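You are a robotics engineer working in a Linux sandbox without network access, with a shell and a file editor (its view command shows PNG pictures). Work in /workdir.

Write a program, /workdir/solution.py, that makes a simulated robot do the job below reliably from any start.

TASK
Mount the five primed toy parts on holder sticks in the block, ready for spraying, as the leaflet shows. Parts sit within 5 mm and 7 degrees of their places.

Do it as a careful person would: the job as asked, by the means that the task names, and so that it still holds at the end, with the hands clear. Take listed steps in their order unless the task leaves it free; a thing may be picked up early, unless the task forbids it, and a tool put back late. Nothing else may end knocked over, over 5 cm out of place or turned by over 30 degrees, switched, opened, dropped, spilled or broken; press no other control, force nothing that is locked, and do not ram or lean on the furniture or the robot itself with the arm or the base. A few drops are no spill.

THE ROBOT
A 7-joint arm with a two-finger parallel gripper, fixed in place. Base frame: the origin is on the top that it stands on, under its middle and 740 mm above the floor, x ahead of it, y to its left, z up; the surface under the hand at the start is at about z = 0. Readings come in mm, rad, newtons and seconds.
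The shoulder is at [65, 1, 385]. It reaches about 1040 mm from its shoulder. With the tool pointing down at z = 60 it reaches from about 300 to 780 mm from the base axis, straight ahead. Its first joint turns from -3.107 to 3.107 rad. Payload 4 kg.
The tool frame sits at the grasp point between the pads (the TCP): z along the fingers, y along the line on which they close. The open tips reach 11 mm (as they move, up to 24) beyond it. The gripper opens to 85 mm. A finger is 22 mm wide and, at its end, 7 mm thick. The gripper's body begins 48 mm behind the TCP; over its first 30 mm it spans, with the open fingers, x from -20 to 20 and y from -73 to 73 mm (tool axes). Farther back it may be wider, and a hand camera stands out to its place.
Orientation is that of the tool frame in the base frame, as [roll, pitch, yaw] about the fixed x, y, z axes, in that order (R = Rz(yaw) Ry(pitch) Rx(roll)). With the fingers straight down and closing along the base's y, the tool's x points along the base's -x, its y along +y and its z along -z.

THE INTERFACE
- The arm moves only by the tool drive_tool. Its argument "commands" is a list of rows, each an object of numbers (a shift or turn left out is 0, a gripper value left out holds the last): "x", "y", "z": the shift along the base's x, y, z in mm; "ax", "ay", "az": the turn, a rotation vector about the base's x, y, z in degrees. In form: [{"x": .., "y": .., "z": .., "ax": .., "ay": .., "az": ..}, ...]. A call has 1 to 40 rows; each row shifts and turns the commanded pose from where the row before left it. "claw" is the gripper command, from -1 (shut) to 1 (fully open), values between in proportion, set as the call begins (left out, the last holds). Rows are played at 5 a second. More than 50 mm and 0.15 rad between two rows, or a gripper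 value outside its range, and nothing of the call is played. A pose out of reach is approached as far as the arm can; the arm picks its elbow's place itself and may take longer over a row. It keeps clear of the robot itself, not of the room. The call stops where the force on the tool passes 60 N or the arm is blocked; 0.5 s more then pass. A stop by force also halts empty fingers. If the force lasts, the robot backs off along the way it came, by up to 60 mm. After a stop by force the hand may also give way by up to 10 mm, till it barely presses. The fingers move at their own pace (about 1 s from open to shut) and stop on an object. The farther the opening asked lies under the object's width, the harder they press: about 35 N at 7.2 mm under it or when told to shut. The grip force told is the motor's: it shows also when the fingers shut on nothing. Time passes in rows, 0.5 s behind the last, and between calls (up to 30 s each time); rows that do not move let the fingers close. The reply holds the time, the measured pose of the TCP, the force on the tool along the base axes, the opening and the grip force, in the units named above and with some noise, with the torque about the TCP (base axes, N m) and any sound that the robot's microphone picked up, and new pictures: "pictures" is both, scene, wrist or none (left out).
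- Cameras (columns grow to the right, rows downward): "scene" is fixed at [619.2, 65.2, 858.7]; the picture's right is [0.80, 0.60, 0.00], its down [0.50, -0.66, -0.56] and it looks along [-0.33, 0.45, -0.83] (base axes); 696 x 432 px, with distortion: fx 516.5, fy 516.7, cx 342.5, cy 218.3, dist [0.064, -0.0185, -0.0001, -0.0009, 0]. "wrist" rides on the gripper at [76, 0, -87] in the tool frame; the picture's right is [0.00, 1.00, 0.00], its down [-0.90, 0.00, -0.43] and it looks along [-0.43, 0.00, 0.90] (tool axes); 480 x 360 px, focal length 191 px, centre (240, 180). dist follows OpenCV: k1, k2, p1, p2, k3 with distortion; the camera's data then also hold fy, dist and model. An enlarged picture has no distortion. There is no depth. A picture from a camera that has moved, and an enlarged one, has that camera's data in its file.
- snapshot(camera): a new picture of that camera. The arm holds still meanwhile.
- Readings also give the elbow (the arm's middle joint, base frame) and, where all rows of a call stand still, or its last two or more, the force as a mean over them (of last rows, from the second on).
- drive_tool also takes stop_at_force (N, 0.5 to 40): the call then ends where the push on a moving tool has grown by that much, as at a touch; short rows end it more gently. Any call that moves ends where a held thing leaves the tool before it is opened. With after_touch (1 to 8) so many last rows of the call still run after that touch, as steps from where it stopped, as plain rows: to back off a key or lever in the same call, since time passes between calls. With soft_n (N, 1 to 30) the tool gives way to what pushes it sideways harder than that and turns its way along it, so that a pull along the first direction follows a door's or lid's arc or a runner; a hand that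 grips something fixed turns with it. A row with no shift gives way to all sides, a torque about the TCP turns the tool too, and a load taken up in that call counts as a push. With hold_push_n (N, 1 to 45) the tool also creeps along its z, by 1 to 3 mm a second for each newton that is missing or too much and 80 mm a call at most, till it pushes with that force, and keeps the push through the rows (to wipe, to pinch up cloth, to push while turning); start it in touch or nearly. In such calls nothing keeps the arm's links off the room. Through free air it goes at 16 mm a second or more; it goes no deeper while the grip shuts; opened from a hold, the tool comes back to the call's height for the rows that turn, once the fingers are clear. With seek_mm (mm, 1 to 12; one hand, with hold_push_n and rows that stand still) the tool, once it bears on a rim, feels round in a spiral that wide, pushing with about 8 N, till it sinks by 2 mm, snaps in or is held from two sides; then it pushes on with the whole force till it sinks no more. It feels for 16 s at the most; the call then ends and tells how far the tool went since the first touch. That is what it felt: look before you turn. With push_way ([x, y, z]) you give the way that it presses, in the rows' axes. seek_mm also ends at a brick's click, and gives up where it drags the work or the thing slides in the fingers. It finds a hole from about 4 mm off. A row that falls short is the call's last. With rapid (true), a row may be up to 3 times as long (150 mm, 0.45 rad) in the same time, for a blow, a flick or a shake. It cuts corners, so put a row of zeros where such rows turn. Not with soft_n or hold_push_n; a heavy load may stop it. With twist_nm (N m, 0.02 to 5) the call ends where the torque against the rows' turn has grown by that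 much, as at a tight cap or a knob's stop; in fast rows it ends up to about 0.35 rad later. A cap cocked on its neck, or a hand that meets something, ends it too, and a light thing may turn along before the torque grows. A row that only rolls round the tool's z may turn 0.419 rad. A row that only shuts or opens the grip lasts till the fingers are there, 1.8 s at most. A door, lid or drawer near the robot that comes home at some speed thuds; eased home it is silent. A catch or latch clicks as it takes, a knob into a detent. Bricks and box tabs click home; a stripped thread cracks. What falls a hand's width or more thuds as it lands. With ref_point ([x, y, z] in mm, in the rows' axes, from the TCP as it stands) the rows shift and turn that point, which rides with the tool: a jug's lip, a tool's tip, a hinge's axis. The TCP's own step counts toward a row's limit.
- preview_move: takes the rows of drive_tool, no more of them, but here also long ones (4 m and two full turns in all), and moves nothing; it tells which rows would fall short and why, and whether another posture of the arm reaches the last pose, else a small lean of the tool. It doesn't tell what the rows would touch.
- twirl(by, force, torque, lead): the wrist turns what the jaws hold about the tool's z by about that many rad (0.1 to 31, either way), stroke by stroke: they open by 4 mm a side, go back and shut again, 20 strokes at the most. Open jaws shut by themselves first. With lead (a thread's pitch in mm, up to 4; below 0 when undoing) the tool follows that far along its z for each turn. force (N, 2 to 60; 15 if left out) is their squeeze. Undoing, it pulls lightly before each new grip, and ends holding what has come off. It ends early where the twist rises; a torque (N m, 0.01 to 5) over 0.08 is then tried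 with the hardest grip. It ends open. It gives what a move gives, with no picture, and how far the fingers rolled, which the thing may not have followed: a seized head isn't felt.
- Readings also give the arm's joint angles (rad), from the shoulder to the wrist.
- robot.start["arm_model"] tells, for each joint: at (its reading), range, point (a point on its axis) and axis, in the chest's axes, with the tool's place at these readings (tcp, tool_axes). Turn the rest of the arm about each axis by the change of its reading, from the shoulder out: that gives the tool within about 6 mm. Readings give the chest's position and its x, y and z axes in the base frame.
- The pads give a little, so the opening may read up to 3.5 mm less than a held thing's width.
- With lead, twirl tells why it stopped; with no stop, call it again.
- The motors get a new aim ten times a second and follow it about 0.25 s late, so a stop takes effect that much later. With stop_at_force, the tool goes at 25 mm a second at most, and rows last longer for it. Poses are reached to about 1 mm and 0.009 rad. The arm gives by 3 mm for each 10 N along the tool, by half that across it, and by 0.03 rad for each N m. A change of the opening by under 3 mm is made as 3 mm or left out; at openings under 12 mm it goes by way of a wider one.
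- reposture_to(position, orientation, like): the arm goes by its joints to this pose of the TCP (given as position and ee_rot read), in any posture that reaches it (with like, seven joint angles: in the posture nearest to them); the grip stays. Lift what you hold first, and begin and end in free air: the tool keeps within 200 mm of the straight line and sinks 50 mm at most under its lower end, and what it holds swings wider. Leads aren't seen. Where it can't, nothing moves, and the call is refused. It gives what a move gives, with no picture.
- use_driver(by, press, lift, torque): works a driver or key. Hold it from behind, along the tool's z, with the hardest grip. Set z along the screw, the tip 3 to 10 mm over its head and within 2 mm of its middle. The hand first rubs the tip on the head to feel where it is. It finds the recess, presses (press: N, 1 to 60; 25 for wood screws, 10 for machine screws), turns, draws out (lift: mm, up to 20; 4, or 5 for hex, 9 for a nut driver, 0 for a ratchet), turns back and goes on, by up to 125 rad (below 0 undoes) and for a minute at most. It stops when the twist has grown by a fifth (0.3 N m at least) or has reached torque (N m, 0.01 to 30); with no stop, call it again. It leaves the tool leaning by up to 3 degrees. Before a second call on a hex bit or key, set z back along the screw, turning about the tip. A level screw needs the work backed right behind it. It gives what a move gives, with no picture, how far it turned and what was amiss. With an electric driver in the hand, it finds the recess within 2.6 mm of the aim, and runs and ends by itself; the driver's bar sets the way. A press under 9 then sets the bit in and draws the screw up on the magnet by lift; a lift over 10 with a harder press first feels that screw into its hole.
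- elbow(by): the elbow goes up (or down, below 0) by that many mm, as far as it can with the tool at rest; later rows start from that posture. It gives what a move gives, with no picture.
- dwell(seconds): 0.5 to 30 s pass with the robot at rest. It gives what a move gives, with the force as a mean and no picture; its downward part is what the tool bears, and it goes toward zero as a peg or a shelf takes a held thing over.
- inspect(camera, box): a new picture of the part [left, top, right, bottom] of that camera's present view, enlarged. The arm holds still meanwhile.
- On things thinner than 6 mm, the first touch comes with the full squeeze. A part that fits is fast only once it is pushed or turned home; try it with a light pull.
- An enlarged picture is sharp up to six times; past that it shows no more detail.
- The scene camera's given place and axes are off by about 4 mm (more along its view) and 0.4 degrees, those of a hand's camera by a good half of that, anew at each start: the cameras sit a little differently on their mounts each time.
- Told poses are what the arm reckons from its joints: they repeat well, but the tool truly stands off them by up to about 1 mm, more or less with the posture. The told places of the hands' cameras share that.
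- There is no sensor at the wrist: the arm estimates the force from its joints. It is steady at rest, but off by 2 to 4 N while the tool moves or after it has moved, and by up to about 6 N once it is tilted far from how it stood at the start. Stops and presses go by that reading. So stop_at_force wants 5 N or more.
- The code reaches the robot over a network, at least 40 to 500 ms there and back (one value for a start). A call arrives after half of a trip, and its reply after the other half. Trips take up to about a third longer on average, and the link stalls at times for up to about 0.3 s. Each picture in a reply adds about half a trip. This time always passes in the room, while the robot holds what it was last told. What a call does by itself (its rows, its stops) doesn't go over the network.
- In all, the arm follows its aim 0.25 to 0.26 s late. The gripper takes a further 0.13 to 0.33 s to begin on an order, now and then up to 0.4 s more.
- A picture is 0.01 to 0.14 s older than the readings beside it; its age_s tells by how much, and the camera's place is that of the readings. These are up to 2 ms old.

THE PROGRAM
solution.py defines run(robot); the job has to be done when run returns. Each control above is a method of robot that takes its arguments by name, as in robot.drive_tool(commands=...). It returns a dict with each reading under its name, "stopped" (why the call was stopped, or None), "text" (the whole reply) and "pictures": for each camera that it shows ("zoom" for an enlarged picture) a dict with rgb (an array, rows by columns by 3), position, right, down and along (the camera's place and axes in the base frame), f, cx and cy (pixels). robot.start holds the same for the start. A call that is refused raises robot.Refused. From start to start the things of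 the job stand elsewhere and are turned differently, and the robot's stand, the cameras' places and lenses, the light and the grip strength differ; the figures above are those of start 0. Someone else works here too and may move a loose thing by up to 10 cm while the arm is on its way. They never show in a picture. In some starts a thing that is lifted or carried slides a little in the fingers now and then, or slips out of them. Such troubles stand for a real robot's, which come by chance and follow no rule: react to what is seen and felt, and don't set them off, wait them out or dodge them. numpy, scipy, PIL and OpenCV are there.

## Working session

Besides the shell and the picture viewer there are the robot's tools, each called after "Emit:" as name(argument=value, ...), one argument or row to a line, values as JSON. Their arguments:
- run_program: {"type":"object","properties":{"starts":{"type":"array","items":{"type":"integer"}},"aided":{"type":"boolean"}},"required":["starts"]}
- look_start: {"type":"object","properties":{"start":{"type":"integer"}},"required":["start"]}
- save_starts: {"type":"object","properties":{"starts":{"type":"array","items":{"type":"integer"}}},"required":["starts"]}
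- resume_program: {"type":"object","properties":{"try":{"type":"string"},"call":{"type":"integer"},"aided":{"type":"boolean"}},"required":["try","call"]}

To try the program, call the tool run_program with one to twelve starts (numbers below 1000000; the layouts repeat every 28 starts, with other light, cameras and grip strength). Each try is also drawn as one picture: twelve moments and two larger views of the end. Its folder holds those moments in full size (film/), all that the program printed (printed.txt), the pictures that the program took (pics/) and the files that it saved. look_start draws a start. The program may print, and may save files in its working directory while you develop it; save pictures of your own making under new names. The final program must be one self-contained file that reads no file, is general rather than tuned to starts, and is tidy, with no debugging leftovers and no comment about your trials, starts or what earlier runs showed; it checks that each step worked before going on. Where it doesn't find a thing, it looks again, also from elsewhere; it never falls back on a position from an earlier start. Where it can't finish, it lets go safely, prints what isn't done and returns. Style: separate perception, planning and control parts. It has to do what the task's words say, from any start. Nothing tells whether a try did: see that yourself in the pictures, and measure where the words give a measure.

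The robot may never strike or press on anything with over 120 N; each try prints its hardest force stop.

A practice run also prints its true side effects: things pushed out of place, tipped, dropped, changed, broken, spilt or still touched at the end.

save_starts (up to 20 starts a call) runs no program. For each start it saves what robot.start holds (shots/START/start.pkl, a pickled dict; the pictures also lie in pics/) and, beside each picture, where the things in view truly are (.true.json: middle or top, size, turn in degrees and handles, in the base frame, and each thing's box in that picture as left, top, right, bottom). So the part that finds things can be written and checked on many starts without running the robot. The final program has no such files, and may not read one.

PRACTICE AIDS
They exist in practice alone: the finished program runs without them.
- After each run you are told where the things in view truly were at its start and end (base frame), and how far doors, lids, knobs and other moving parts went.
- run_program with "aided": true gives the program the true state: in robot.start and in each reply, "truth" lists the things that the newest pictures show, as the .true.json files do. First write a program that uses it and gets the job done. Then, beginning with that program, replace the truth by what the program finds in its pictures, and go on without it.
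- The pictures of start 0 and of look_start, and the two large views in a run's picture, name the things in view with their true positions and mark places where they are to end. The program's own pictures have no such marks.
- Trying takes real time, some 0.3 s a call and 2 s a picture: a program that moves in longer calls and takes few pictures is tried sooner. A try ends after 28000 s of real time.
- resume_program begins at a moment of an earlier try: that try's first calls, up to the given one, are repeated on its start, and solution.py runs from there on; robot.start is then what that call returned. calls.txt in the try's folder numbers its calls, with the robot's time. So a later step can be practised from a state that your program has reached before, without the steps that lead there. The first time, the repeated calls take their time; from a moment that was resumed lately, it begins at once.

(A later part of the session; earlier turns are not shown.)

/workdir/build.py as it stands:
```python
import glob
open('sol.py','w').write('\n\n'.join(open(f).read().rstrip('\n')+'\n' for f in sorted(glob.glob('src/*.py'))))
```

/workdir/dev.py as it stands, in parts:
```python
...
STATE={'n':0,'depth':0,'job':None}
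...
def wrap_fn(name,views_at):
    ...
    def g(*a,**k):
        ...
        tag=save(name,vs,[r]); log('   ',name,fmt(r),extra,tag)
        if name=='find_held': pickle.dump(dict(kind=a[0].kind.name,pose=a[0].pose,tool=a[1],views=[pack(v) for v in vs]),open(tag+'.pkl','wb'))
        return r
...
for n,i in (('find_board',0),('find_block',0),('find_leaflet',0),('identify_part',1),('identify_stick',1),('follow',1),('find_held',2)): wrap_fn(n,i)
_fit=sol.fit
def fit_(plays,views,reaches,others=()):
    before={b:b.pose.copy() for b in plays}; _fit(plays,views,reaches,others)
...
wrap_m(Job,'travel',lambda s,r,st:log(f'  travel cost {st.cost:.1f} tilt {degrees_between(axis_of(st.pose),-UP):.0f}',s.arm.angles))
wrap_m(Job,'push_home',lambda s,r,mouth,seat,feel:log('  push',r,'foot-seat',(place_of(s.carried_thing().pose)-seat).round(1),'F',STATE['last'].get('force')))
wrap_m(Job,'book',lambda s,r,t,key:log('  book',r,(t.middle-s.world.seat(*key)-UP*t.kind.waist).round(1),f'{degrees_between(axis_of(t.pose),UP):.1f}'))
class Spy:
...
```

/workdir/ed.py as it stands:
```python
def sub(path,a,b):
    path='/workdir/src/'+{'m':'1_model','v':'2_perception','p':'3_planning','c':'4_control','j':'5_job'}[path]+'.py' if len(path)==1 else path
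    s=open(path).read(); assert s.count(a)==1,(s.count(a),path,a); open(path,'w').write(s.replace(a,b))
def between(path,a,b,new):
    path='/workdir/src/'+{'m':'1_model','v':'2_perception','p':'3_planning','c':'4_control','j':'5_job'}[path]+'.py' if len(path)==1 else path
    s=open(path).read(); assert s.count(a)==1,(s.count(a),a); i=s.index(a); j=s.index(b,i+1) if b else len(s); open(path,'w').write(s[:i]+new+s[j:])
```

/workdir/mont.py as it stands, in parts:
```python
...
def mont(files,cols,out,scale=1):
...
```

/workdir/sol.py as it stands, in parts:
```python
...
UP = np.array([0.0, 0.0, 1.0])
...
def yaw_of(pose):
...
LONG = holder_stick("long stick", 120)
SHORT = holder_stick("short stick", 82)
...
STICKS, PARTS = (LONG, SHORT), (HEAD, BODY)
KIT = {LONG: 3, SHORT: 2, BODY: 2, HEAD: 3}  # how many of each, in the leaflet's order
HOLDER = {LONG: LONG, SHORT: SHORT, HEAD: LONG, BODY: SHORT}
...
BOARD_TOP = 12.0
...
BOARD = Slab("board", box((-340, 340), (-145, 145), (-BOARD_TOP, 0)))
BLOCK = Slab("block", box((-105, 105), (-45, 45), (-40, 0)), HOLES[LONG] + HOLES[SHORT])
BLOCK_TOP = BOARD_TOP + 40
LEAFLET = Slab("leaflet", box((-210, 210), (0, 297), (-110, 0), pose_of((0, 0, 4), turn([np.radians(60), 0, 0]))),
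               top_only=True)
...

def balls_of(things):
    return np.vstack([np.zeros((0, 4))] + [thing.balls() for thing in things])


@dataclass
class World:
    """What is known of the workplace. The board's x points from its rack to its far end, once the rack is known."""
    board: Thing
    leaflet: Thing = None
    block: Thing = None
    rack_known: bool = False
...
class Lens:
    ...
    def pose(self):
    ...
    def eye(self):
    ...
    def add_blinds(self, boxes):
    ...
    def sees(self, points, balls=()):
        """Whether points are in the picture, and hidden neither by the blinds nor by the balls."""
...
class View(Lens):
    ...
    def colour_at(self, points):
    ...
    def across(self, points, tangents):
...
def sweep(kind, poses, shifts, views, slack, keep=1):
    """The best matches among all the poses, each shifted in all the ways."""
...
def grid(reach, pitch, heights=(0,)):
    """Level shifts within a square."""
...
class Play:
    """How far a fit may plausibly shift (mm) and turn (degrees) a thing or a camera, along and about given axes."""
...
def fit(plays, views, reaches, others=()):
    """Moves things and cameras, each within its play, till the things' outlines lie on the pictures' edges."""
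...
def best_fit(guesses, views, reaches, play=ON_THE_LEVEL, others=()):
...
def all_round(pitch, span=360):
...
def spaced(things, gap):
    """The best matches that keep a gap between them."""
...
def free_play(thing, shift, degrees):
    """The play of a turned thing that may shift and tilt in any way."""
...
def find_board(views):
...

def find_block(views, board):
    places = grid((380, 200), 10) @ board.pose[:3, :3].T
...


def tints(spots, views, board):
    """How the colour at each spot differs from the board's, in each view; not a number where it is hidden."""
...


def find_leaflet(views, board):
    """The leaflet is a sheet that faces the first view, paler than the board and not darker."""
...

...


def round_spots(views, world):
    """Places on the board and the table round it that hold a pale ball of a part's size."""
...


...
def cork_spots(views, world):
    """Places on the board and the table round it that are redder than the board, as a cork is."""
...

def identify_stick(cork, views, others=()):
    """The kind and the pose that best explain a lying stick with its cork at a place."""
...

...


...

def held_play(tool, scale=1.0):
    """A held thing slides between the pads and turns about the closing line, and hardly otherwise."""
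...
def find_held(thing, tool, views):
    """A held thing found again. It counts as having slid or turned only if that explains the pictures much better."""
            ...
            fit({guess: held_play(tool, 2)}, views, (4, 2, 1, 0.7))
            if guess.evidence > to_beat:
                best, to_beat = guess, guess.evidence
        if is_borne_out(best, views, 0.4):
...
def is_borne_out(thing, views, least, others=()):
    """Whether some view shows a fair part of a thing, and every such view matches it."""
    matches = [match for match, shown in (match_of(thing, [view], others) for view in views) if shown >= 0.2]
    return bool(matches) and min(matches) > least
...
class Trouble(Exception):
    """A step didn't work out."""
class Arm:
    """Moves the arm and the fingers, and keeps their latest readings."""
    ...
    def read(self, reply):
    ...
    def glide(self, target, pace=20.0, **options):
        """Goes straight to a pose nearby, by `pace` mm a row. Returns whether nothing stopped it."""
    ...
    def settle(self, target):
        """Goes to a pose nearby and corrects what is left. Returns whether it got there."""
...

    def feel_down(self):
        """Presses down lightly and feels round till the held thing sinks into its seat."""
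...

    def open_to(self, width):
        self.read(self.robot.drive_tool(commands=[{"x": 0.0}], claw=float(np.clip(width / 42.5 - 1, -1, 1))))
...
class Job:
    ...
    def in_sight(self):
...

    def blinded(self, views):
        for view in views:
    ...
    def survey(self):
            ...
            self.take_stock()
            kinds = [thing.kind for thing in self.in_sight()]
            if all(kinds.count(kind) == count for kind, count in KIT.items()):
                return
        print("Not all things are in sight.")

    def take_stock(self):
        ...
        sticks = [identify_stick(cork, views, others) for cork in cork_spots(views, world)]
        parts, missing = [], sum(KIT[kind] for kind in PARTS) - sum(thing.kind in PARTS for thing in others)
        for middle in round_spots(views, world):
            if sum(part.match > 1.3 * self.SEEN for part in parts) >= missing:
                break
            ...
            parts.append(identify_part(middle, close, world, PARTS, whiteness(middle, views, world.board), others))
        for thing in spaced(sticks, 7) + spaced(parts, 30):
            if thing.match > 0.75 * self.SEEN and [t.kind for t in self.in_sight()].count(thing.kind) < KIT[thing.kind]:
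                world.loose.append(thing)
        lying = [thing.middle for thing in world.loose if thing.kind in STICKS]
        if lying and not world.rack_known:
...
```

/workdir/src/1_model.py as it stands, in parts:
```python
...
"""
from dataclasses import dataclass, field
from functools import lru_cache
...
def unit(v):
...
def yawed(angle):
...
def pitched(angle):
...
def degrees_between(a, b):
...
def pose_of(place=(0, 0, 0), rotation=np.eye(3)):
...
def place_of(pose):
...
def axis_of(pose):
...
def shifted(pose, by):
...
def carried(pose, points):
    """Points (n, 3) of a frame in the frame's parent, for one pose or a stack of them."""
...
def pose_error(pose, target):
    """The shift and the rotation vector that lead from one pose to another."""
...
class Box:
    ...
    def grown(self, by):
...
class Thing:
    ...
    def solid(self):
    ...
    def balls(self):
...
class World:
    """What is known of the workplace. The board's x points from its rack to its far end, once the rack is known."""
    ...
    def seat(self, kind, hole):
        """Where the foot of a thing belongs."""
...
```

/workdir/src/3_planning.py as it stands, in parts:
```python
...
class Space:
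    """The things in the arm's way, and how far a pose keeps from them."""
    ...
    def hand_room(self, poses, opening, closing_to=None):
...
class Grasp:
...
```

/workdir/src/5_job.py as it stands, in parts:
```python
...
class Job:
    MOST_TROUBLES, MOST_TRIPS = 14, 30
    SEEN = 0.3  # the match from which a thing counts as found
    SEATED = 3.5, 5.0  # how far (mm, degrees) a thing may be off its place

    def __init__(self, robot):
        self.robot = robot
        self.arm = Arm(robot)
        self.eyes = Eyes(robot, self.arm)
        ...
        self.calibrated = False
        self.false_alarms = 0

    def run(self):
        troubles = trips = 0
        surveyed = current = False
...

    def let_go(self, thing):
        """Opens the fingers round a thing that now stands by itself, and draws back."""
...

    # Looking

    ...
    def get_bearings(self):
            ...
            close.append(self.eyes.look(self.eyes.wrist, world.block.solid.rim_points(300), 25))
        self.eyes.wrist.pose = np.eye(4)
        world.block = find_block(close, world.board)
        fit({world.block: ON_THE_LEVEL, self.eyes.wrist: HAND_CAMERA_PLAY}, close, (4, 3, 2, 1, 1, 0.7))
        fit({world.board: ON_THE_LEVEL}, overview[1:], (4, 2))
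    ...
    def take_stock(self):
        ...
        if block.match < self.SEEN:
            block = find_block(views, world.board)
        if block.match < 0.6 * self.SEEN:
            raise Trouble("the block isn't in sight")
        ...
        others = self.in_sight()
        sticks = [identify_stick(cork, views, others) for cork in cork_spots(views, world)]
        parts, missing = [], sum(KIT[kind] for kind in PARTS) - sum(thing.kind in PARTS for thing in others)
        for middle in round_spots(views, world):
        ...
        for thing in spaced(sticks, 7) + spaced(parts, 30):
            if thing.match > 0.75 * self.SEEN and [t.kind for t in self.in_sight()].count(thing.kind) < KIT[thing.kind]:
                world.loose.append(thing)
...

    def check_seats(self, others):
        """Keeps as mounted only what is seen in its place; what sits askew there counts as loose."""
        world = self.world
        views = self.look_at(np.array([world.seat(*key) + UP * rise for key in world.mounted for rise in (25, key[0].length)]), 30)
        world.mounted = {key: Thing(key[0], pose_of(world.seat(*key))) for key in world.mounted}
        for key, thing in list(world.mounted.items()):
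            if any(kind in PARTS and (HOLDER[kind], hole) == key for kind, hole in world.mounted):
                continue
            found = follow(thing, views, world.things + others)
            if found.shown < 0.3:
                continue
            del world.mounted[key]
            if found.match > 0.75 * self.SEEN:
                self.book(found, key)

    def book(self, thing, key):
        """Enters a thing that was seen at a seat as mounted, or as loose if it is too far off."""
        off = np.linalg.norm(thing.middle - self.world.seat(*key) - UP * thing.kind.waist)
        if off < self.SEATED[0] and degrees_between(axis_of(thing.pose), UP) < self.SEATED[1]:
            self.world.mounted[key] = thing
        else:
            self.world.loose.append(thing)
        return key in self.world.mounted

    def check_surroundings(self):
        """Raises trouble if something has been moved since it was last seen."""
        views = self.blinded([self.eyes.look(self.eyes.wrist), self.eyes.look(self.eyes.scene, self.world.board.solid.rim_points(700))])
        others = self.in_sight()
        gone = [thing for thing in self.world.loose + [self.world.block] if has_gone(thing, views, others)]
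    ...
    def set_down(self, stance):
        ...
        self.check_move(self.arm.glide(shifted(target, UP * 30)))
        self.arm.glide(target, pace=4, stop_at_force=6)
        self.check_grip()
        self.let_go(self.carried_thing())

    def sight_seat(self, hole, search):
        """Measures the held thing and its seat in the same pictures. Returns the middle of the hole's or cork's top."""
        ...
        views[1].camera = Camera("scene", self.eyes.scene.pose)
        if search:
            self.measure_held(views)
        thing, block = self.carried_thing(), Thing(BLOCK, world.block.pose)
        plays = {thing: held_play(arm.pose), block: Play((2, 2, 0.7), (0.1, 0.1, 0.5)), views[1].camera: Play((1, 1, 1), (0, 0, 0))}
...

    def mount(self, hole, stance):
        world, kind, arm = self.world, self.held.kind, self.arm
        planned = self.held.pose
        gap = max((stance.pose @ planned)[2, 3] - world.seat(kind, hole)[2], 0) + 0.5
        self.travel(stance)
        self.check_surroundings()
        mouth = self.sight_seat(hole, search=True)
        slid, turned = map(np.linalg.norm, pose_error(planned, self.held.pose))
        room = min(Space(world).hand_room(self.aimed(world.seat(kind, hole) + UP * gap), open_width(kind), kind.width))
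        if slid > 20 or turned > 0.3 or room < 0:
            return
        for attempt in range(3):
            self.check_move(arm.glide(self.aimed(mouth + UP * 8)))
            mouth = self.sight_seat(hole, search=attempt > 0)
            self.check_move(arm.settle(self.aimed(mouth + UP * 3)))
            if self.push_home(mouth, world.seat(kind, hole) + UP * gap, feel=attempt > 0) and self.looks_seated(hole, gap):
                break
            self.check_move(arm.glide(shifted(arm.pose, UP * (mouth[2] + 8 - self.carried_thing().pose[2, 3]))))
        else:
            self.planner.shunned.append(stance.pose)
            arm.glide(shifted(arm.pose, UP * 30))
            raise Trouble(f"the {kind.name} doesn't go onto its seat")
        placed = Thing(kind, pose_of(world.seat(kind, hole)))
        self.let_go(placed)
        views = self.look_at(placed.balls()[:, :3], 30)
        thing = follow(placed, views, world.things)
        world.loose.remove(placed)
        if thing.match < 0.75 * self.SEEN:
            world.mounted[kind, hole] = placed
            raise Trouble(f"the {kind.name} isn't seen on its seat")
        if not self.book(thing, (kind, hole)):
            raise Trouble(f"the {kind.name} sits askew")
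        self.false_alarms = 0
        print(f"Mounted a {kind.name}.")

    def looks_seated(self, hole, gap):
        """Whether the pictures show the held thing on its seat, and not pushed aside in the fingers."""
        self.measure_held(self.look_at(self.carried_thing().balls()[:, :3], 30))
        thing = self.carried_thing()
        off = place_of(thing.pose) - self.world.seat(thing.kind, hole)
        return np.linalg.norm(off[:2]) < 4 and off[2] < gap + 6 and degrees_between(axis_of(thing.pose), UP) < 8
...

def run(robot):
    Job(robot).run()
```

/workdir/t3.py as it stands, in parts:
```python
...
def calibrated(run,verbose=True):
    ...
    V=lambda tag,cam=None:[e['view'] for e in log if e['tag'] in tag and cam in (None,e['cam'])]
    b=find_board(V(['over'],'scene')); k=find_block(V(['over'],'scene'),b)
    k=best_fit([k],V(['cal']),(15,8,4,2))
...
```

```bash
cd /workdir; python3 - <<'EOF'
from ed import *
between('v','def find_block(','def tints(','')
between('v','def find_leaflet(','def round_spots(','''def find_block(views, board, former=None):
    """The block is redder than the board. It is taken to have turned by less than a right angle since it was seen."""
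    places = carried(board.pose, grid((380, 200), 8, [BLOCK_TOP - BOARD_TOP]))
    redness = tints(places[:, None] + grid(24, 12), views, board)[..., 1]
    red_share = (redness > 0.09).sum((0, 2)) / (np.isfinite(redness).sum((0, 2)) + 5)
    turns = all_round(6)
    if former:
        turns = turns[turns[:, :, 0] @ former.pose[:3, 0] > 0]
    guesses = spaced(sweep(BLOCK, pose_of(rotation=turns), places[np.argsort(-red_share)[:400]], views, 4, keep=30), 15)[:3]
    if not former:
        guesses += [Thing(BLOCK, guess.pose @ pose_of(rotation=yawed(np.pi))) for guess in guesses]
    return best_fit(guesses, views, (12, 8, 4, 2, 1))


def find_leaflet(views, board):
    """The leaflet is a sheet that faces the first view, paler than the board and not darker."""
    def merits(things):
        face = carried(LEAFLET.solid.frame, grid((200, 140), 40) + [0, 148, 0])
        steps = tints(carried(np.array([t.pose for t in things]), face), views, board)
        paper = ((steps[..., 0] > -0.08) & (steps[..., 2] < -0.2)).sum((0, 2))
        return paper / (np.isfinite(steps[..., 0]).sum((0, 2)) + 10) + [t.match for t in things]

    turns = all_round(4)
    turns = turns[turns[:, :, 1] @ unit((board.middle - views[0].eye) * [1, 1, 0]) > 0.1]
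    guesses = sweep(LEAFLET, pose_of(board.middle * [1, 1, 0], turns), grid(510, 15), views, 8, keep=200)
    guesses = [guesses[i] for i in np.argsort(-merits(guesses))[:10]]
    best_fit(guesses, views, (15, 10, 6, 4, 2), Play((15, 15, 3), (1, 1, 10)))
    return guesses[merits(guesses).argmax()]


''')
between('v','def identify_stick(','def held_play(','''def on_axis(thing, heights):
    return carried(thing.pose, np.outer(heights, UP))


def rod_contrast(stick, heights, views):
    """The colour of a stick's rod at some heights, less the colour beside it."""
    points, steps = on_axis(stick, heights), [np.zeros(3)]
    for view in views:
        aside = 8 * view.across(points, axis_of(stick.pose))
        step = view.colour_at(points) - (view.colour_at(points + aside) + view.colour_at(points - aside)) / 2
        steps += list(step[view.sees(points)])
    return np.median(steps, 0)


def is_stick_coloured(stick, views, board):
    """Whether a stick's cork is redder than the board, and its rod isn't."""
    cork, rod = (tints(on_axis(stick, stick.kind.length - depths), views, board)[..., 1]
                 for depths in (np.arange(4, 15, 2), np.arange(34, 64, 3)))
    return (cork > 0.1).sum() > (cork <= 0.1).sum() and (rod < 0.03).sum() > (rod >= 0.03).sum()


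def identify_stick(cork, views, others=()):
    """The kind and the pose that best explain a lying stick with its cork at a place."""
    def lying(kind, rotations):
        return pose_of(cork - rotations[:, :, 2] * (kind.length - 11), rotations)

    rough = sweep(SHORT, lying(SHORT, all_round(5) @ pitched(np.pi / 2)), grid(3, 3), views, 2.5)[0]
    turns = np.concatenate([yawed(np.radians([-3, 0, 3])) @ rough.pose[:3, :3] @ pitched(dip) for dip in (0, -0.06)])
    long, short = (sweep(kind, lying(kind, turns), grid(4, 2, (-2, 0, 2)), views, 1.2)[0] for kind in (LONG, SHORT))
    play, reaches, surplus = free_play(short, 4, 3), (3, 2, 1.5, 1), LONG.length - SHORT.length
    fit({short: play}, views, reaches, others)
    long = best_fit([long, Thing(LONG, short.pose @ pose_of(-UP * surplus))], views, reaches, play, others)
    end, rest = (rod_contrast(long, np.arange(4, 32, 3) + begin, views) for begin in (0, surplus + 16))
    goes_on = np.clip(end @ rest / (rest @ rest + 1e-6), 0, 1)
    return long if goes_on - 0.5 + 2 * (long.match / max(short.match, 0.1) - 0.88) > 0 else short


def follow(thing, views, others=()):
    """A thing found again within a few mm of where it was."""
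    guesses = [Thing(thing.kind, thing.pose), sweep(thing.kind, [thing.pose], grid(6, 2), views, 1.2)[0]]
    best_fit(guesses, views, (3, 2, 1, 0.7), free_play(thing, 2, 1.5), [t for t in others if t is not thing])
    return max(guesses, key=lambda guess: guess.evidence)


''')
sub('v','            if guess.evidence > to_beat:\n','            if guess.evidence > to_beat and is_borne_out(guess, views, 0.25):\n')
sub('v','if shown >= 0.2]','if shown >= 0.1]')
between('c','    def feel_down(','    def open_to(','')
sub('j','''        self.eyes.wrist.pose = np.eye(4)
        world.block = find_block(close, world.board)
''','''        world.block = sweep(BLOCK, [world.block.pose], grid(10, 2), close, 3)[0]
''')
sub('j','(4, 3, 2, 1, 1, 0.7))','(6, 4, 3, 2, 1, 1, 0.7))')
sub('j','''            block = find_block(views, world.board)
''','''            block = find_block(views, world.board, world.block)
''')
sub('j','''        sticks = [identify_stick(cork, views, others) for cork in cork_spots(views, world)]
''','''        sticks = []
        if sum(thing.kind in STICKS for thing in others) < sum(KIT[kind] for kind in STICKS):
            sticks = [identify_stick(cork, views, others) for cork in cork_spots(views, world)]
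            sticks = [stick for stick in sticks if is_stick_coloured(stick, views, world.board)]
''')
between('j','    def check_seats(','    def check_surroundings(','''    def check_seats(self, others):
        """Keeps as mounted only what is seen in its place, or is hidden there."""
        world, capped = self.world, set()
        world.mounted = {key: Thing(key[0], pose_of(world.seat(*key))) for key in world.mounted}
        views = self.look_at(np.vstack([on_axis(thing, (25, thing.kind.length)) for thing in world.mounted.values()]), 30)
        for kind, hole in sorted(world.mounted, key=lambda key: key[0] in STICKS):
            if (kind, hole) in capped:
                continue
            found = follow(world.mounted[kind, hole], views, world.things + others)
            if found.shown > 0.3:
                del world.mounted[kind, hole]
                if found.match < self.FAINT:
                    continue
                self.book(found, hole)
            capped.add((HOLDER[kind], hole))

    def book(self, thing, hole):
        """Enters a thing that was seen at a seat as mounted, or as loose if it has to be mounted anew."""
        key = thing.kind, hole
        off = np.linalg.norm(thing.middle - self.world.seat(*key) - UP * thing.kind.waist)
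        limit = self.WELL_SEATED if thing.kind in PARTS and self.mountings[key] < 3 else self.SEATED
        if off < limit[0] and degrees_between(axis_of(thing.pose), UP) < limit[1]:
            self.world.mounted[key] = thing
        else:
            print(f"A {thing.kind.name} sits askew.")
            self.world.loose.append(thing)

''')
sub('j','''    SEEN = 0.3  # the match from which a thing counts as found
    SEATED = 3.5, 5.0  # how far (mm, degrees) a thing may be off its place
''','''    SEEN, FAINT = 0.3, 0.22  # the matches from which a thing counts as found, and as still there
    WELL_SEATED, SEATED = (3.3, 4.5), (5.0, 7.0)  # how far (mm, degrees) a thing should be, and may be, off its place
''')
sub('j','''        self.false_alarms = 0

    def run''','''        self.false_alarms = 0
        self.mountings = Counter()  # how often each seat has been filled

    def run''')
sub('m','from dataclasses import','from collections import Counter\nfrom dataclasses import')
s=open('src/5_job.py').read().replace('0.75 * self.SEEN','self.FAINT'); open('src/5_job.py','w').write(s)
between('j','    def mount(self','def run(robot)','''    def mount(self, hole, stance):
        """Brings the held thing onto its seat and lets go, unless it has slid so far that a new plan is needed."""
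        world, kind, arm = self.world, self.held.kind, self.arm
        planned = self.held.pose
        gap = max((stance.pose @ planned)[2, 3] - world.seat(kind, hole)[2], 0) + 0.5

        def plan_holds():
            slid, turned = map(np.linalg.norm, pose_error(planned, self.held.pose))
            seated = self.aimed(world.seat(kind, hole) + UP * gap)
            return slid < 20 and turned < 0.3 and min(Space(world).hand_room(seated, open_width(kind), kind.width)) > 0

        self.travel(stance)
        self.check_surroundings()
        mouth = self.sight_seat(hole)
        for aside in self.PROBES:
            if plan_holds():
                self.check_move(arm.glide(self.aimed(mouth + UP * 8)))
                mouth = self.sight_seat(hole)
            if not plan_holds():
                self.rise_to(stance.hover[2, 3])
                return
            self.check_move(arm.settle(self.aimed(mouth + UP * 3 + aside)))
            start = arm.pose
            if self.push_home(mouth, world.seat(kind, hole) + UP * gap) and self.looks_seated(hole, gap):
                return self.leave_mounted(hole)
            self.rise_to(start[2, 3] + 5)
        self.planner.shunned.append(stance.pose)
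        self.rise_to(stance.hover[2, 3])
        raise Trouble(f"the {kind.name} doesn't go onto its seat")

    def push_home(self, mouth, seat):
        """Lowers the held thing straight from over the mouth, then onto its seat. Returns whether it got there."""
        arm = self.arm
        if arm.glide(shifted(arm.pose, UP * (mouth[2] - 8 - self.carried_thing().pose[2, 3])), pace=2, stop_at_force=16):
            arm.glide(self.aimed(seat), pace=4, stop_at_force=30)
        self.check_grip()
        return self.carried_thing().pose[2, 3] - seat[2] < 3

    def looks_seated(self, hole, gap):
        """Whether the pictures leave the held thing on its seat, and don't show it pushed aside in the fingers."""
        views = self.look_at(self.carried_thing().balls()[:, :3], 30)
        thing = find_held(self.carried_thing(), self.arm.pose, views)
        off = place_of(thing.pose) - self.world.seat(thing.kind, hole)
        return np.linalg.norm(off[:2]) < 4 and off[2] < gap + 6 and degrees_between(axis_of(thing.pose), UP) < 8

    def leave_mounted(self, hole):
        """Lets go of a seated thing and checks that it stays in its place."""
        world, kind = self.world, self.held.kind
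        if kind in PARTS:
            self.right_holder(hole)
        placed = Thing(kind, pose_of(world.seat(kind, hole)))
        self.mountings[kind, hole] += 1
        self.false_alarms = 0
        world.mounted[kind, hole] = placed
        self.let_go()
        thing = follow(placed, self.look_at(placed.balls()[:, :3], 30), world.things)
        if thing.match < self.FAINT:
            raise Trouble(f"the {kind.name} isn't seen on its seat")
        del world.mounted[kind, hole]
        self.book(thing, hole)

    def right_holder(self, hole):
        """A leaning stick has its foot at the wall of its hole: tilting it the other way brings the foot back."""
        holder = self.world.mounted[HOLDER[self.held.kind], hole]
        lean = axis_of(holder.pose) * [1, 1, 0]
        if np.linalg.norm(lean) > 0.018:
            upright = self.arm.pose
            self.arm.glide(shifted(upright, -unit(lean) * 0.018 * holder.kind.length), pace=1)
            self.arm.glide(upright, pace=1)
        self.check_grip()


''')
between('j','    def let_go(','    # Looking','''    def let_go(self):
        """Opens the fingers round the held thing, which now stands by itself, and draws back."""
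        arm = self.arm
        arm.open_to(open_width(self.held.kind))
        self.held = None
        self.check_move(arm.glide(self.planner.way_out(Space(self.world), arm.pose, arm.angles, arm.opening)))

''')
sub('j','''        self.let_go(self.carried_thing())
''','''        self.world.loose.append(self.carried_thing())
        self.let_go()
''')
sub('j','self.arm.glide(target, pace=4, stop_at_force=6)','self.arm.glide(target, pace=4, stop_at_force=12)')
sub('j','def sight_seat(self, hole, search):','def sight_seat(self, hole):')
sub('j','''        if search:
            self.measure_held(views)
''','''        self.measure_held(views)
''')
sub('j','''    def __init__(self, robot):
        self.robot = robot
        self.arm = Arm(robot)''','''    PROBES = np.array([(0, 0, 0), (0, 0, 0), (1.5, 0, 0), (-0.8, 1.3, 0), (-0.8, -1.3, 0)])  # aims round a mouth

    def __init__(self, robot):
        self.robot = robot
        self.arm = Arm(robot)''')
sub('j','''off its place

    PROBES''','''off its place
    PROBES''')
# dev
sub('dev.py',"lambda s,r,mouth,seat,feel:","lambda s,r,mouth,seat:")
sub('dev.py',"lambda s,r,t,key:log('  book',r,(t.middle-s.world.seat(*key)-UP*t.kind.waist).round(1)","lambda s,r,t,hole:log('  book',t.kind.name,hole,(t.kind,hole) in s.world.mounted,(t.middle-s.world.seat(t.kind,hole)-UP*t.kind.waist).round(1)")
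sub('dev.py',"_fit=sol.fit\n",'''_rs=sol.round_spots
def rs_(views,world):
    r=_rs(views,world); STATE['n']+=1
    pickle.dump(dict(views=[pack(v) for v in views],world=pack_world(world)),open(f'o{STATE["n"]:03d}_stock.pkl','wb')); return r
sol.round_spots=rs_
_fit=sol.fit
''')
sub('dev.py',"        if name=='find_held':","        if name in('find_block','find_leaflet'): pickle.dump(dict(views=[pack(v) for v in vs],board=a[1].pose),open(tag+'.pkl','wb'))\n        if name=='find_held':")
open('viz.py','a').write('''ALLK={k.name:k for k in list(KIT)+[BOARD,BLOCK,LEAFLET]}
def pack_world(w):
    p=lambda t:t and (t.kind.name,t.pose)
    return dict(board=p(w.board),leaflet=p(w.leaflet),block=p(w.block),rack=w.rack_known,loose=[p(t) for t in w.loose],mounted={(k.name,h):p(t) for (k,h),t in w.mounted.items()})
def unpack_world(d):
    u=lambda t:t and Thing(ALLK[t[0]],t[1])
    return World(u(d['board']),u(d['leaflet']),u(d['block']),d['rack'],[u(t) for t in d['loose']],{(ALLK[k],h):u(t) for (k,h),t in d['mounted'].items()})
''')
EOF
python3 build.py; export OMP_NUM_THREADS=1 OPENBLAS_NUM_THREADS=1; cat > my/d3.py <<'EOF'
import sys; sys.path.insert(0,'/workdir')
from t3 import *
for run in sys.argv[1:]:
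    log,cams,b,k,tw,V=calibrated(run,False); w=World(b,block=k); views=V(['tile'])
    t0=time.time(); k2=find_block(views,b); print(run,(k2.middle-k.middle).round(1),round(k2.match,2),np.degrees(pose_error(k.pose,k2.pose)[1][2]).round(1),round(time.time()-t0,1),end=' ')
    for v in views: v.add_blinds([k.solid.grown(-1)])
    for c in cork_spots(views,w):
        s=identify_stick(c,views); t=min((t for t in tw.loose if t.kind in STICKS),key=lambda t:np.linalg.norm(on_axis(t,[t.kind.length])-on_axis(s,[s.kind.length])))
        print(f'| {s.kind is t.kind} {np.linalg.norm(s.middle-t.middle):.1f} {s.match:.2f} {is_stick_coloured(s,views,b)}',end=' ')
    print()
EOF
python3 -W ignore my/d3.py runs/014_start3 runs/015_start12 runs/015_start6 runs/015_start8 runs/015_start27 runs/014_start26
```

```text
runs/014_start3 [-0.4 -0.  -0. ] 0.37 -0.0 4.1 | True 1.4 0.43 True | True 1.7 0.43 True | True 8.0 0.44 True | True 1.8 0.46 True | True 1.3 0.41 True | False 236.9 0.28 False | False 220.5 0.15 False | True 257.5 0.16 False | False 222.1 0.07 False 
runs/015_start12 [ 0.1  0.  -0. ] 0.59 0.1 4.2 | True 2.9 0.45 True | True 2.3 0.46 True | True 2.9 0.44 True | True 1.8 0.47 True | True 2.9 0.53 True | False 276.0 0.16 False 
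runs/015_start6 [-0. -0. -0.] 0.45 0.0 4.3 | True 7.6 0.42 True | True 9.7 0.41 True | True 9.8 0.42 True | False 201.3 0.12 False | True 9.3 0.41 True | True 8.3 0.41 True | True 271.9 0.07 True | True 349.3 0.25 False | True 178.5 0.16 False | False 188.2 0.15 False 
runs/015_start8 [-0.5  1.1  0. ] 0.31 0.3 4.4 | True 4.5 0.38 True | True 3.5 0.51 True | True 3.2 0.44 True | True 3.8 0.44 True | True 292.9 0.10 False | True 2.9 0.36 True | True 277.6 0.07 False | False 302.7 0.12 False | False 276.7 0.11 False | True 264.2 0.11 False 
runs/015_start27 [ 0.1  0.  -0. ] 0.52 -0.0 4.5 | True 5.0 0.41 True | True 5.1 0.45 True | True 4.5 0.40 True | True 5.2 0.40 True | True 3.5 0.41 False 
runs/014_start26 [-0.2 -0.  -0. ] 0.5 -0.0 4.4 | True 10.5 0.50 True | True 1.1 0.41 True | True 2.1 0.45 True | True 1.7 0.43 True | True 2.2 0.41 True | False 402.1 0.23 False | True 376.0 0.12 True | False 23.0 0.35 False | True 15.7 0.10 True 
```

```bash
cd /workdir; export OMP_NUM_THREADS=1 OPENBLAS_NUM_THREADS=1; cat > my/d3.py <<'EOF'
import sys; sys.path.insert(0,'/workdir')
from t3 import *
ims=[]
for run in sys.argv[1:]:
    log,cams,b,k,tw,V=calibrated(run,False); w=World(b,block=k); views=V(['tile'])
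    for v in views: v.add_blinds([k.solid.grown(-1)])
    S=[]
    for c in cork_spots(views,w):
        s=identify_stick(c,views); t=min((t for t in tw.loose if t.kind in STICKS),key=lambda t:np.linalg.norm(on_axis(t,[t.kind.length])-on_axis(s,[s.kind.length])))
        cork, rod = (tints(on_axis(s, s.kind.length - d), views, b)[..., 1] for d in (np.arange(4, 15, 2), np.arange(34, 64, 3)))
        if s.match>.2: S.append(s); print(s.kind is t.kind,(s.middle-t.middle).round(1),round(s.match,2),np.nanmedian(cork,1),np.nanmedian(rod,1))
    ims+=[draw(v,S) for v in views[:2]]
mont(ims,2,'/workdir/my/m.png')
EOF
python3 -W ignore my/d3.py runs/015_start6 runs/015_start27 runs/014_start26
```

```text
True [ 0.6 -1.3 -7.5] 0.42 [0.21 0.21 0.21 0.21  nan  nan] [-0.06 -0.07 -0.06 -0.07   nan   nan]
True [-0.1 -0.4 -9.6] 0.41 [0.21 0.21 0.22 0.21  nan  nan] [-0.05 -0.08 -0.04 -0.08   nan   nan]
True [-0.3 -0.8 -9.8] 0.42 [0.2  0.19 0.21 0.2   nan  nan] [-0.06 -0.08 -0.07 -0.09   nan   nan]
True [ 0.2 -0.8 -9.2] 0.41 [0.21 0.21 0.21 0.2   nan  nan] [-0.07 -0.08 -0.07 -0.08   nan   nan]
True [ 0.5 -0.1 -8.3] 0.41 [0.21 0.19 0.21 0.2   nan  nan] [-0.06 -0.07 -0.06 -0.08   nan   nan]
True [-346.    45.1  -14.7] 0.25 [ nan  nan 0.18 0.18  nan  nan] [  nan   nan  0.18 -0.16   nan   nan]
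True [-0.1 -2.5  4.4] 0.41 [0.22 0.22 0.21 0.21  nan  nan] [-0.06 -0.13 -0.05 -0.15   nan   nan]
True [ 0.5 -2.7  4.3] 0.45 [0.21 0.2  0.2  0.2   nan  nan] [-0.11 -0.16 -0.12 -0.16   nan   nan]
True [ 0.3 -2.3  3.9] 0.4 [0.22 0.22 0.22 0.21  nan  nan] [-0.08 -0.13 -0.07 -0.14   nan   nan]
True [ 0.  -2.9  4.3] 0.4 [0.22 0.21 0.22 0.21  nan  nan] [-0.12 -0.15 -0.11 -0.16   nan   nan]
True [ 1.5 -3.1 -0. ] 0.41 [0.25 0.21  nan 0.21  nan  nan] [ 0.04 -0.15   nan -0.14   nan   nan]
True [-3.9 -7.9 -5.6] 0.5 [0.21  nan 0.22  nan  nan  nan] [-0.1    nan -0.09   nan   nan   nan]
True [-0.8 -0.7 -0.3] 0.41 [0.2 0.2 0.2 0.2 nan nan] [-0.05 -0.11 -0.04 -0.1    nan   nan]
True [-0.  -2.   0.6] 0.45 [0.21 0.2  0.2  0.19  nan  nan] [-0.06 -0.09 -0.05 -0.09   nan   nan]
True [-0.8 -1.2  0.8] 0.43 [0.21 0.21 0.21 0.19  nan  nan] [-0.08 -0.11 -0.08 -0.1    nan   nan]
True [-0.7 -2.1  0.5] 0.41 [0.2  0.19 0.21 0.2   nan  nan] [-0.09 -0.11 -0.08 -0.12   nan   nan]
False [158.8 369.  -17.8] 0.23 [ nan  nan 0.07  nan 0.07  nan] [ nan  nan  nan  nan 0.07  nan]
False [ 4.9 21.1 -7.7] 0.35 [0.13  nan 0.14  nan  nan  nan] [0.05  nan 0.06  nan  nan  nan]
```

View /workdir/my/m.png

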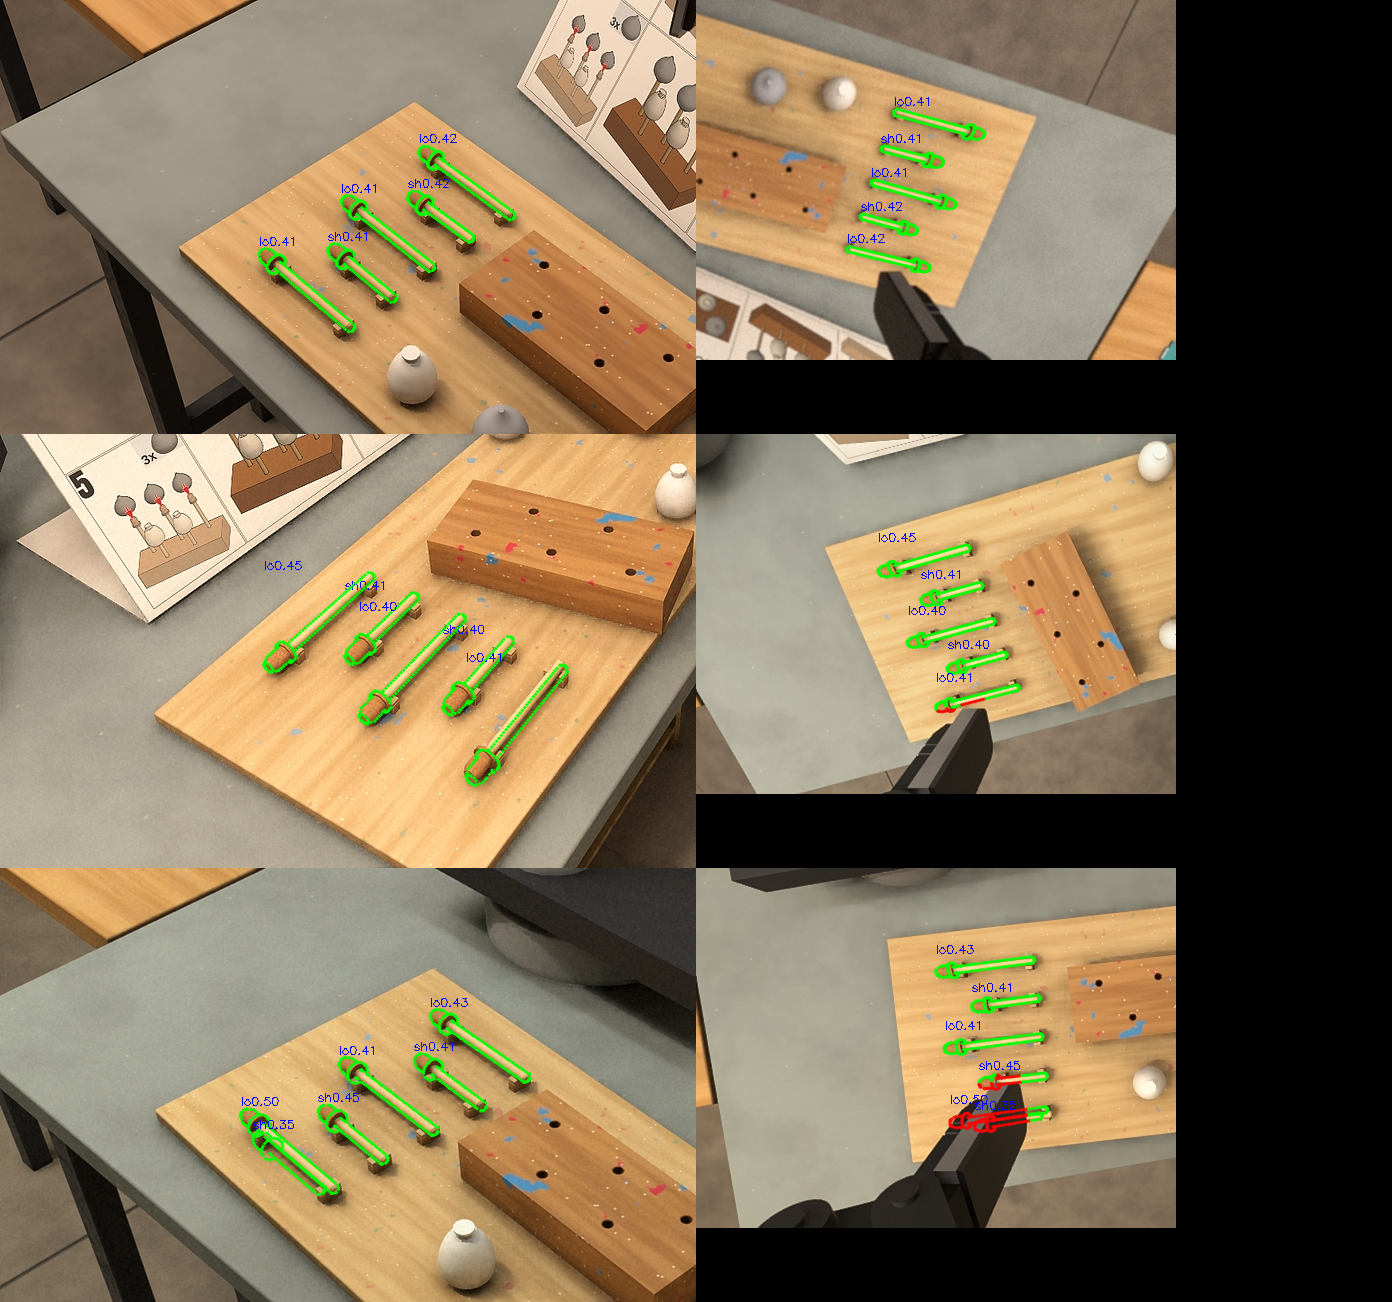

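```bash
cd /workdir; python3 - <<'EOF'
from ed import *
sub('v','return (cork > 0.1).sum() > (cork <= 0.1).sum() and (rod < 0.03).sum() > (rod >= 0.03).sum()','return 2 * (cork > 0.1).sum() > (cork <= 0.1).sum() and (rod < 0.07).sum() > (rod >= 0.07).sum()')
sub('m','''def balls_of(things):
    return np.vstack([np.zeros((0, 4))] + [thing.balls() for thing in things])
''','''def balls_of(things):
    return np.vstack([np.zeros((0, 4))] + [thing.balls() for thing in things])


def overlaps(thing, others):
    """Whether much of a thing lies where others are."""
    own, rest = thing.balls()[:, None], balls_of(others)
    gaps = np.linalg.norm(own[..., :3] - rest[:, :3], axis=-1) / (own[..., 3] + rest[:, 3])
    return (gaps < (1.1 if thing.kind in STICKS else 0.6)).any(1).mean() > 0.45
''')
sub('j','''        for thing in spaced(sticks, 7) + spaced(parts, 30):
            if thing.match > self.FAINT and [t.kind for t in self.in_sight()].count(thing.kind) < KIT[thing.kind]:
                world.loose.append(thing)
''','''        for thing in sorted(sticks + parts, key=lambda t: -t.match):
            known = self.in_sight()
            if thing.match > self.FAINT and self.missing(thing.kind) and not overlaps(thing, known):
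                world.loose.append(thing)
''')
sub('j','''            kinds = [thing.kind for thing in self.in_sight()]
            if all(kinds.count(kind) == count for kind, count in KIT.items()):
                return
''','''            if not self.missing(*KIT):
                return
''')
sub('j','''        if sum(thing.kind in STICKS for thing in others) < sum(KIT[kind] for kind in STICKS):''','''        if self.missing(*STICKS):''')
sub('j','''        parts, missing = [], sum(KIT[kind] for kind in PARTS) - sum(thing.kind in PARTS for thing in others)
''','''        parts = []
''')
sub('j','for part in parts) >= missing:','for part in parts) >= self.missing(*PARTS):')
sub('j','''    def blinded(self''','''    def missing(self, *kinds):
        return sum(KIT[kind] for kind in kinds) - sum(thing.kind in kinds for thing in self.in_sight())

    def blinded(self''')
sub('j','''            known = self.in_sight()
            if thing.match > self.FAINT and self.missing(thing.kind) and not overlaps(thing, known):''','''            if thing.match > self.FAINT and self.missing(thing.kind) and not overlaps(thing, self.in_sight()):''')
sub('t3.py',"b=find_board(V(['over'],'scene'));","b=find_board(V(['over'],'scene')); b.pose=pose_of(b.middle*[1,1,0]+UP*12,yawed(yaw_of(b.pose)));")
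EOF
python3 build.py; python3 -m pyflakes sol.py 2>&1 | head
```

```text
python3.13: No module named pyflakes
```

Emit:
run_program(
  starts=[36,43,40,34],
)

```text
start 36: the program ran to its end; ended at 714 s after 467 calls; force stops 0; side effects: none; picture: runs/022_start36/film.png
truly, at the start (base frame, mm): stick block middle [567.0, 49.0, 32.0], turned -91.0 degrees; long holder stick middle [489.0, -207.0, 25.0], turned 133.0 degrees; long holder stick middle [423.0, -138.0, 25.0], turned 133.0 degrees; long holder stick middle [357.0, -68.0, 25.0], turned 133.0 degrees; short holder stick middle [470.0, -159.0, 25.0], turned 133.0 degrees; short holder stick middle [404.0, -90.0, 25.0], turned 133.0 degrees; primed toy head middle [802.0, 109.0, 34.0], turned -171.0 degrees; primed toy head middle [894.0, 236.0, 17.0], turned 132.0 degrees; primed toy head middle [736.0, 210.0, 34.0], turned -131.0 degrees; primed toy body middle [691.0, -60.0, 37.0], turned 0.0 degrees; primed toy body middle [711.0, 101.0, 37.0], turned 41.0 degrees; work board middle [573.0, 10.0, 12.0], turned 43.0 degrees
truly, at the end (base frame, mm): stick block middle [567.0, 50.0, 32.0], turned -91.0 degrees; long holder stick middle [588.0, 50.0, 87.0], turned -175.0 degrees; long holder stick middle [588.0, -21.0, 87.0], turned -114.0 degrees; short holder stick middle [544.0, 15.0, 68.0], turned -114.0 degrees; primed toy head middle [588.0, 51.0, 152.0], turned 55.0 degrees; primed toy head middle [585.0, -118.0, 34.0], turned -138.0 degrees; primed toy head middle [589.0, 119.0, 152.0], turned -131.0 degrees; primed toy body middle [546.0, 85.0, 117.0], turned 89.0 degrees; primed toy body middle [544.0, 15.0, 116.0], turned 44.0 degrees; work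 board middle [573.0, 10.0, 12.0], turned 43.0 degrees
Trouble: a head isn't where it was; Trouble: the seat of the head isn't where it was; Trouble: the seat of the head isn't where it was; Trouble: the seat of the head isn't where it was; Not mounted: 1 x head [848s]

start 43: the program ran to its end; ended at 605 s after 418 calls; force stops 0; side effects: none; picture: runs/022_start43/film.png
truly, at the start (base frame, mm): stick block middle [273.0, 337.0, 32.0], turned 33.0 degrees; long holder stick middle [388.0, 162.0, 25.0], turned -179.0 degrees; long holder stick middle [292.0, 160.0, 25.0], turned -179.0 degrees; long holder stick middle [196.0, 159.0, 25.0], turned -179.0 degrees; short holder stick middle [340.0, 180.0, 25.0], turned -179.0 degrees; short holder stick middle [244.0, 179.0, 25.0], turned -179.0 degrees; primed toy head middle [423.0, 415.0, 34.0], turned -89.0 degrees; primed toy head middle [313.0, 677.0, 34.0], turned 8.0 degrees; primed toy head middle [401.0, 694.0, 34.0], turned 84.0 degrees; primed toy body middle [207.0, 514.0, 37.0], turned -112.0 degrees; primed toy body middle [195.0, 596.0, 37.0], turned -41.0 degrees; spraying stand leaflet middle [-28.0, 429.0, 133.0], turned 104.0 degrees; work board middle [285.0, 370.0, 12.0], turned 91.0 degrees
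truly, at the end (base frame, mm): stick block middle [273.0, 337.0, 32.0], turned 33.0 degrees; long holder stick middle [319.0, 394.0, 87.0], turned -143.0 degrees; long holder stick middle [261.0, 355.0, 87.0], turned 156.0 degrees; long holder stick middle [201.0, 317.0, 87.0], turned -159.0 degrees; short holder stick middle [314.0, 338.0, 68.0], turned -49.0 degrees; short holder stick middle [255.0, 300.0, 68.0], turned -42.0 degrees; primed toy head middle [319.0, 394.0, 152.0], turned -39.0 degrees; primed toy head middle [261.0, 356.0, 152.0], turned 119.0 degrees; primed toy head middle [201.0, 318.0, 152.0], turned 25.0 degrees; primed toy body middle [314.0, 337.0, 116.0], turned -72.0 degrees; primed toy body middle [255.0, 300.0, 117.0], turned -141.0 degrees; work board middle [285.0, 370.0, 12.0], turned 91.0 degrees; spraying stand leaflet middle [-28.0, 429.0, 133.0], turned 104.0 degrees
All five parts are mounted. [757s]

start 40: the program ran to its end; ended at 544 s after 429 calls; force stops 0; side effects: batch toy1 is still touched; picture: runs/022_start40/film.png
truly, at the start (base frame, mm): stick block middle [394.0, -41.0, 32.0], turned 149.0 degrees; long holder stick middle [712.0, -160.0, 25.0], turned -133.0 degrees; long holder stick middle [647.0, -230.0, 25.0], turned -133.0 degrees; long holder stick middle [582.0, -300.0, 25.0], turned -133.0 degrees; short holder stick middle [666.0, -182.0, 25.0], turned -133.0 degrees; short holder stick middle [601.0, -252.0, 25.0], turned -133.0 degrees; primed toy head middle [493.0, 94.0, 34.0], turned 83.0 degrees; primed toy head middle [219.0, 207.0, 16.0], turned 87.0 degrees; primed toy head middle [568.0, 17.0, 34.0], turned -177.0 degrees; primed toy body middle [272.0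, 70.0, 37.0], turned -3.0 degrees; primed toy body middle [372.0, 203.0, 37.0], turned -14.0 degrees; work board middle [490.0, -90.0, 12.0], turned 137.0 degrees
truly, at the end (base frame, mm): stick block middle [394.0, -41.0, 32.0], turned 149.0 degrees; long holder stick middle [323.0, -23.0, 87.0], turned 95.0 degrees; long holder stick middle [383.0, -59.0, 87.0], turned 95.0 degrees; long holder stick middle [443.0, -96.0, 87.0], turned 125.0 degrees; short holder stick middle [376.0, -4.0, 68.0], turned 125.0 degrees; short holder stick middle [436.0, -40.0, 68.0], turned 126.0 degrees; primed toy head middle [444.0, -96.0, 152.0], turned -176.0 degrees; primed toy head middle [453.0, -126.0, 350.0], turned 173.0 degrees; primed toy head middle [383.0, -59.0, 152.0], turned -108.0 degrees; primed toy body middle [376.0, -3.0, 117.0], turned -4.0 degrees; primed toy body middle [436.0, -40.0, 117.0], turned -64.0 degrees; work board middle [490.0, -90.0, 12.0], turned 137.0 degrees; spraying stand leaflet middle [272.0, -314.0, 133.0], turned 140.0 degrees
Trouble: no pose of the arm is free for the next step; Trouble: no pose of the arm is free for the next step; Trouble: no pose of the arm is free for the next step; Trouble: no pose of the arm is free for the next step; Trouble: no pose of the arm is free for the next step; Not mounted: 1 x head [706s]

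start 34: the program ran to its end; ended at 759 s after 546 calls; force stops 0; side effects: batch toy0 is still touched; picture: runs/022_start34/film.png
truly, at the start (base frame, mm): stick block middle [468.0, 31.0, 32.0], turned 136.0 degrees; long holder stick middle [710.0, -20.0, 25.0], turned -134.0 degrees; long holder stick middle [644.0, -90.0, 25.0], turned -134.0 degrees; long holder stick middle [577.0, -159.0, 25.0], turned -134.0 degrees; short holder stick middle [663.0, -42.0, 25.0], turned -134.0 degrees; short holder stick middle [597.0, -111.0, 25.0], turned -134.0 degrees; primed toy head middle [433.0, 336.0, 25.0], turned 57.0 degrees; primed toy head middle [292.0, 228.0, 34.0], turned 99.0 degrees; primed toy head middle [536.0, 125.0, 34.0], turned -164.0 degrees; primed toy body middle [610.0, 74.0, 37.0], turned -118.0 degrees; primed toy body middle [369.0, 199.0, 37.0], turned 87.0 degrees; work board middle [489.0, 53.0, 12.0], turned 136.0 degrees; spraying stand leaflet middle [329.0, -211.0, 133.0], turned 127.0 degrees
truly, at the end (base frame, mm): stick block middle [469.0, 31.0, 32.0], turned 136.0 degrees; long holder stick middle [403.0, 64.0, 87.0], turned 91.0 degrees; long holder stick middle [504.0, -33.0, 87.0], turned -65.0 degrees; long holder stick middle [454.0, 16.0, 87.0], turned 85.0 degrees; short holder stick middle [459.0, 72.0, 68.0], turned 95.0 degrees; short holder stick middle [509.0, 23.0, 68.0], turned 116.0 degrees; primed toy head middle [451.0, 83.0, 195.0], turned -30.0 degrees; primed toy head middle [455.0, 17.0, 152.0], turned 0.0 degrees; primed toy head middle [504.0, -34.0, 152.0], turned 165.0 degrees; primed toy body middle [509.0, 23.0, 117.0], turned -118.0 degrees; primed toy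 body middle [459.0, 72.0, 117.0], turned -164.0 degrees; work board middle [489.0, 53.0, 12.0], turned 136.0 degrees; spraying stand leaflet middle [329.0, -211.0, 133.0], turned 127.0 degrees
Trouble: the head doesn't go onto its seat; Trouble: it found no way there; nothing moved; Trouble: it found no way there; nothing moved; Trouble: it found no way there; nothing moved; Trouble: no pose of the arm is free for the next step; Not mounted: 1 x head [983s]
```

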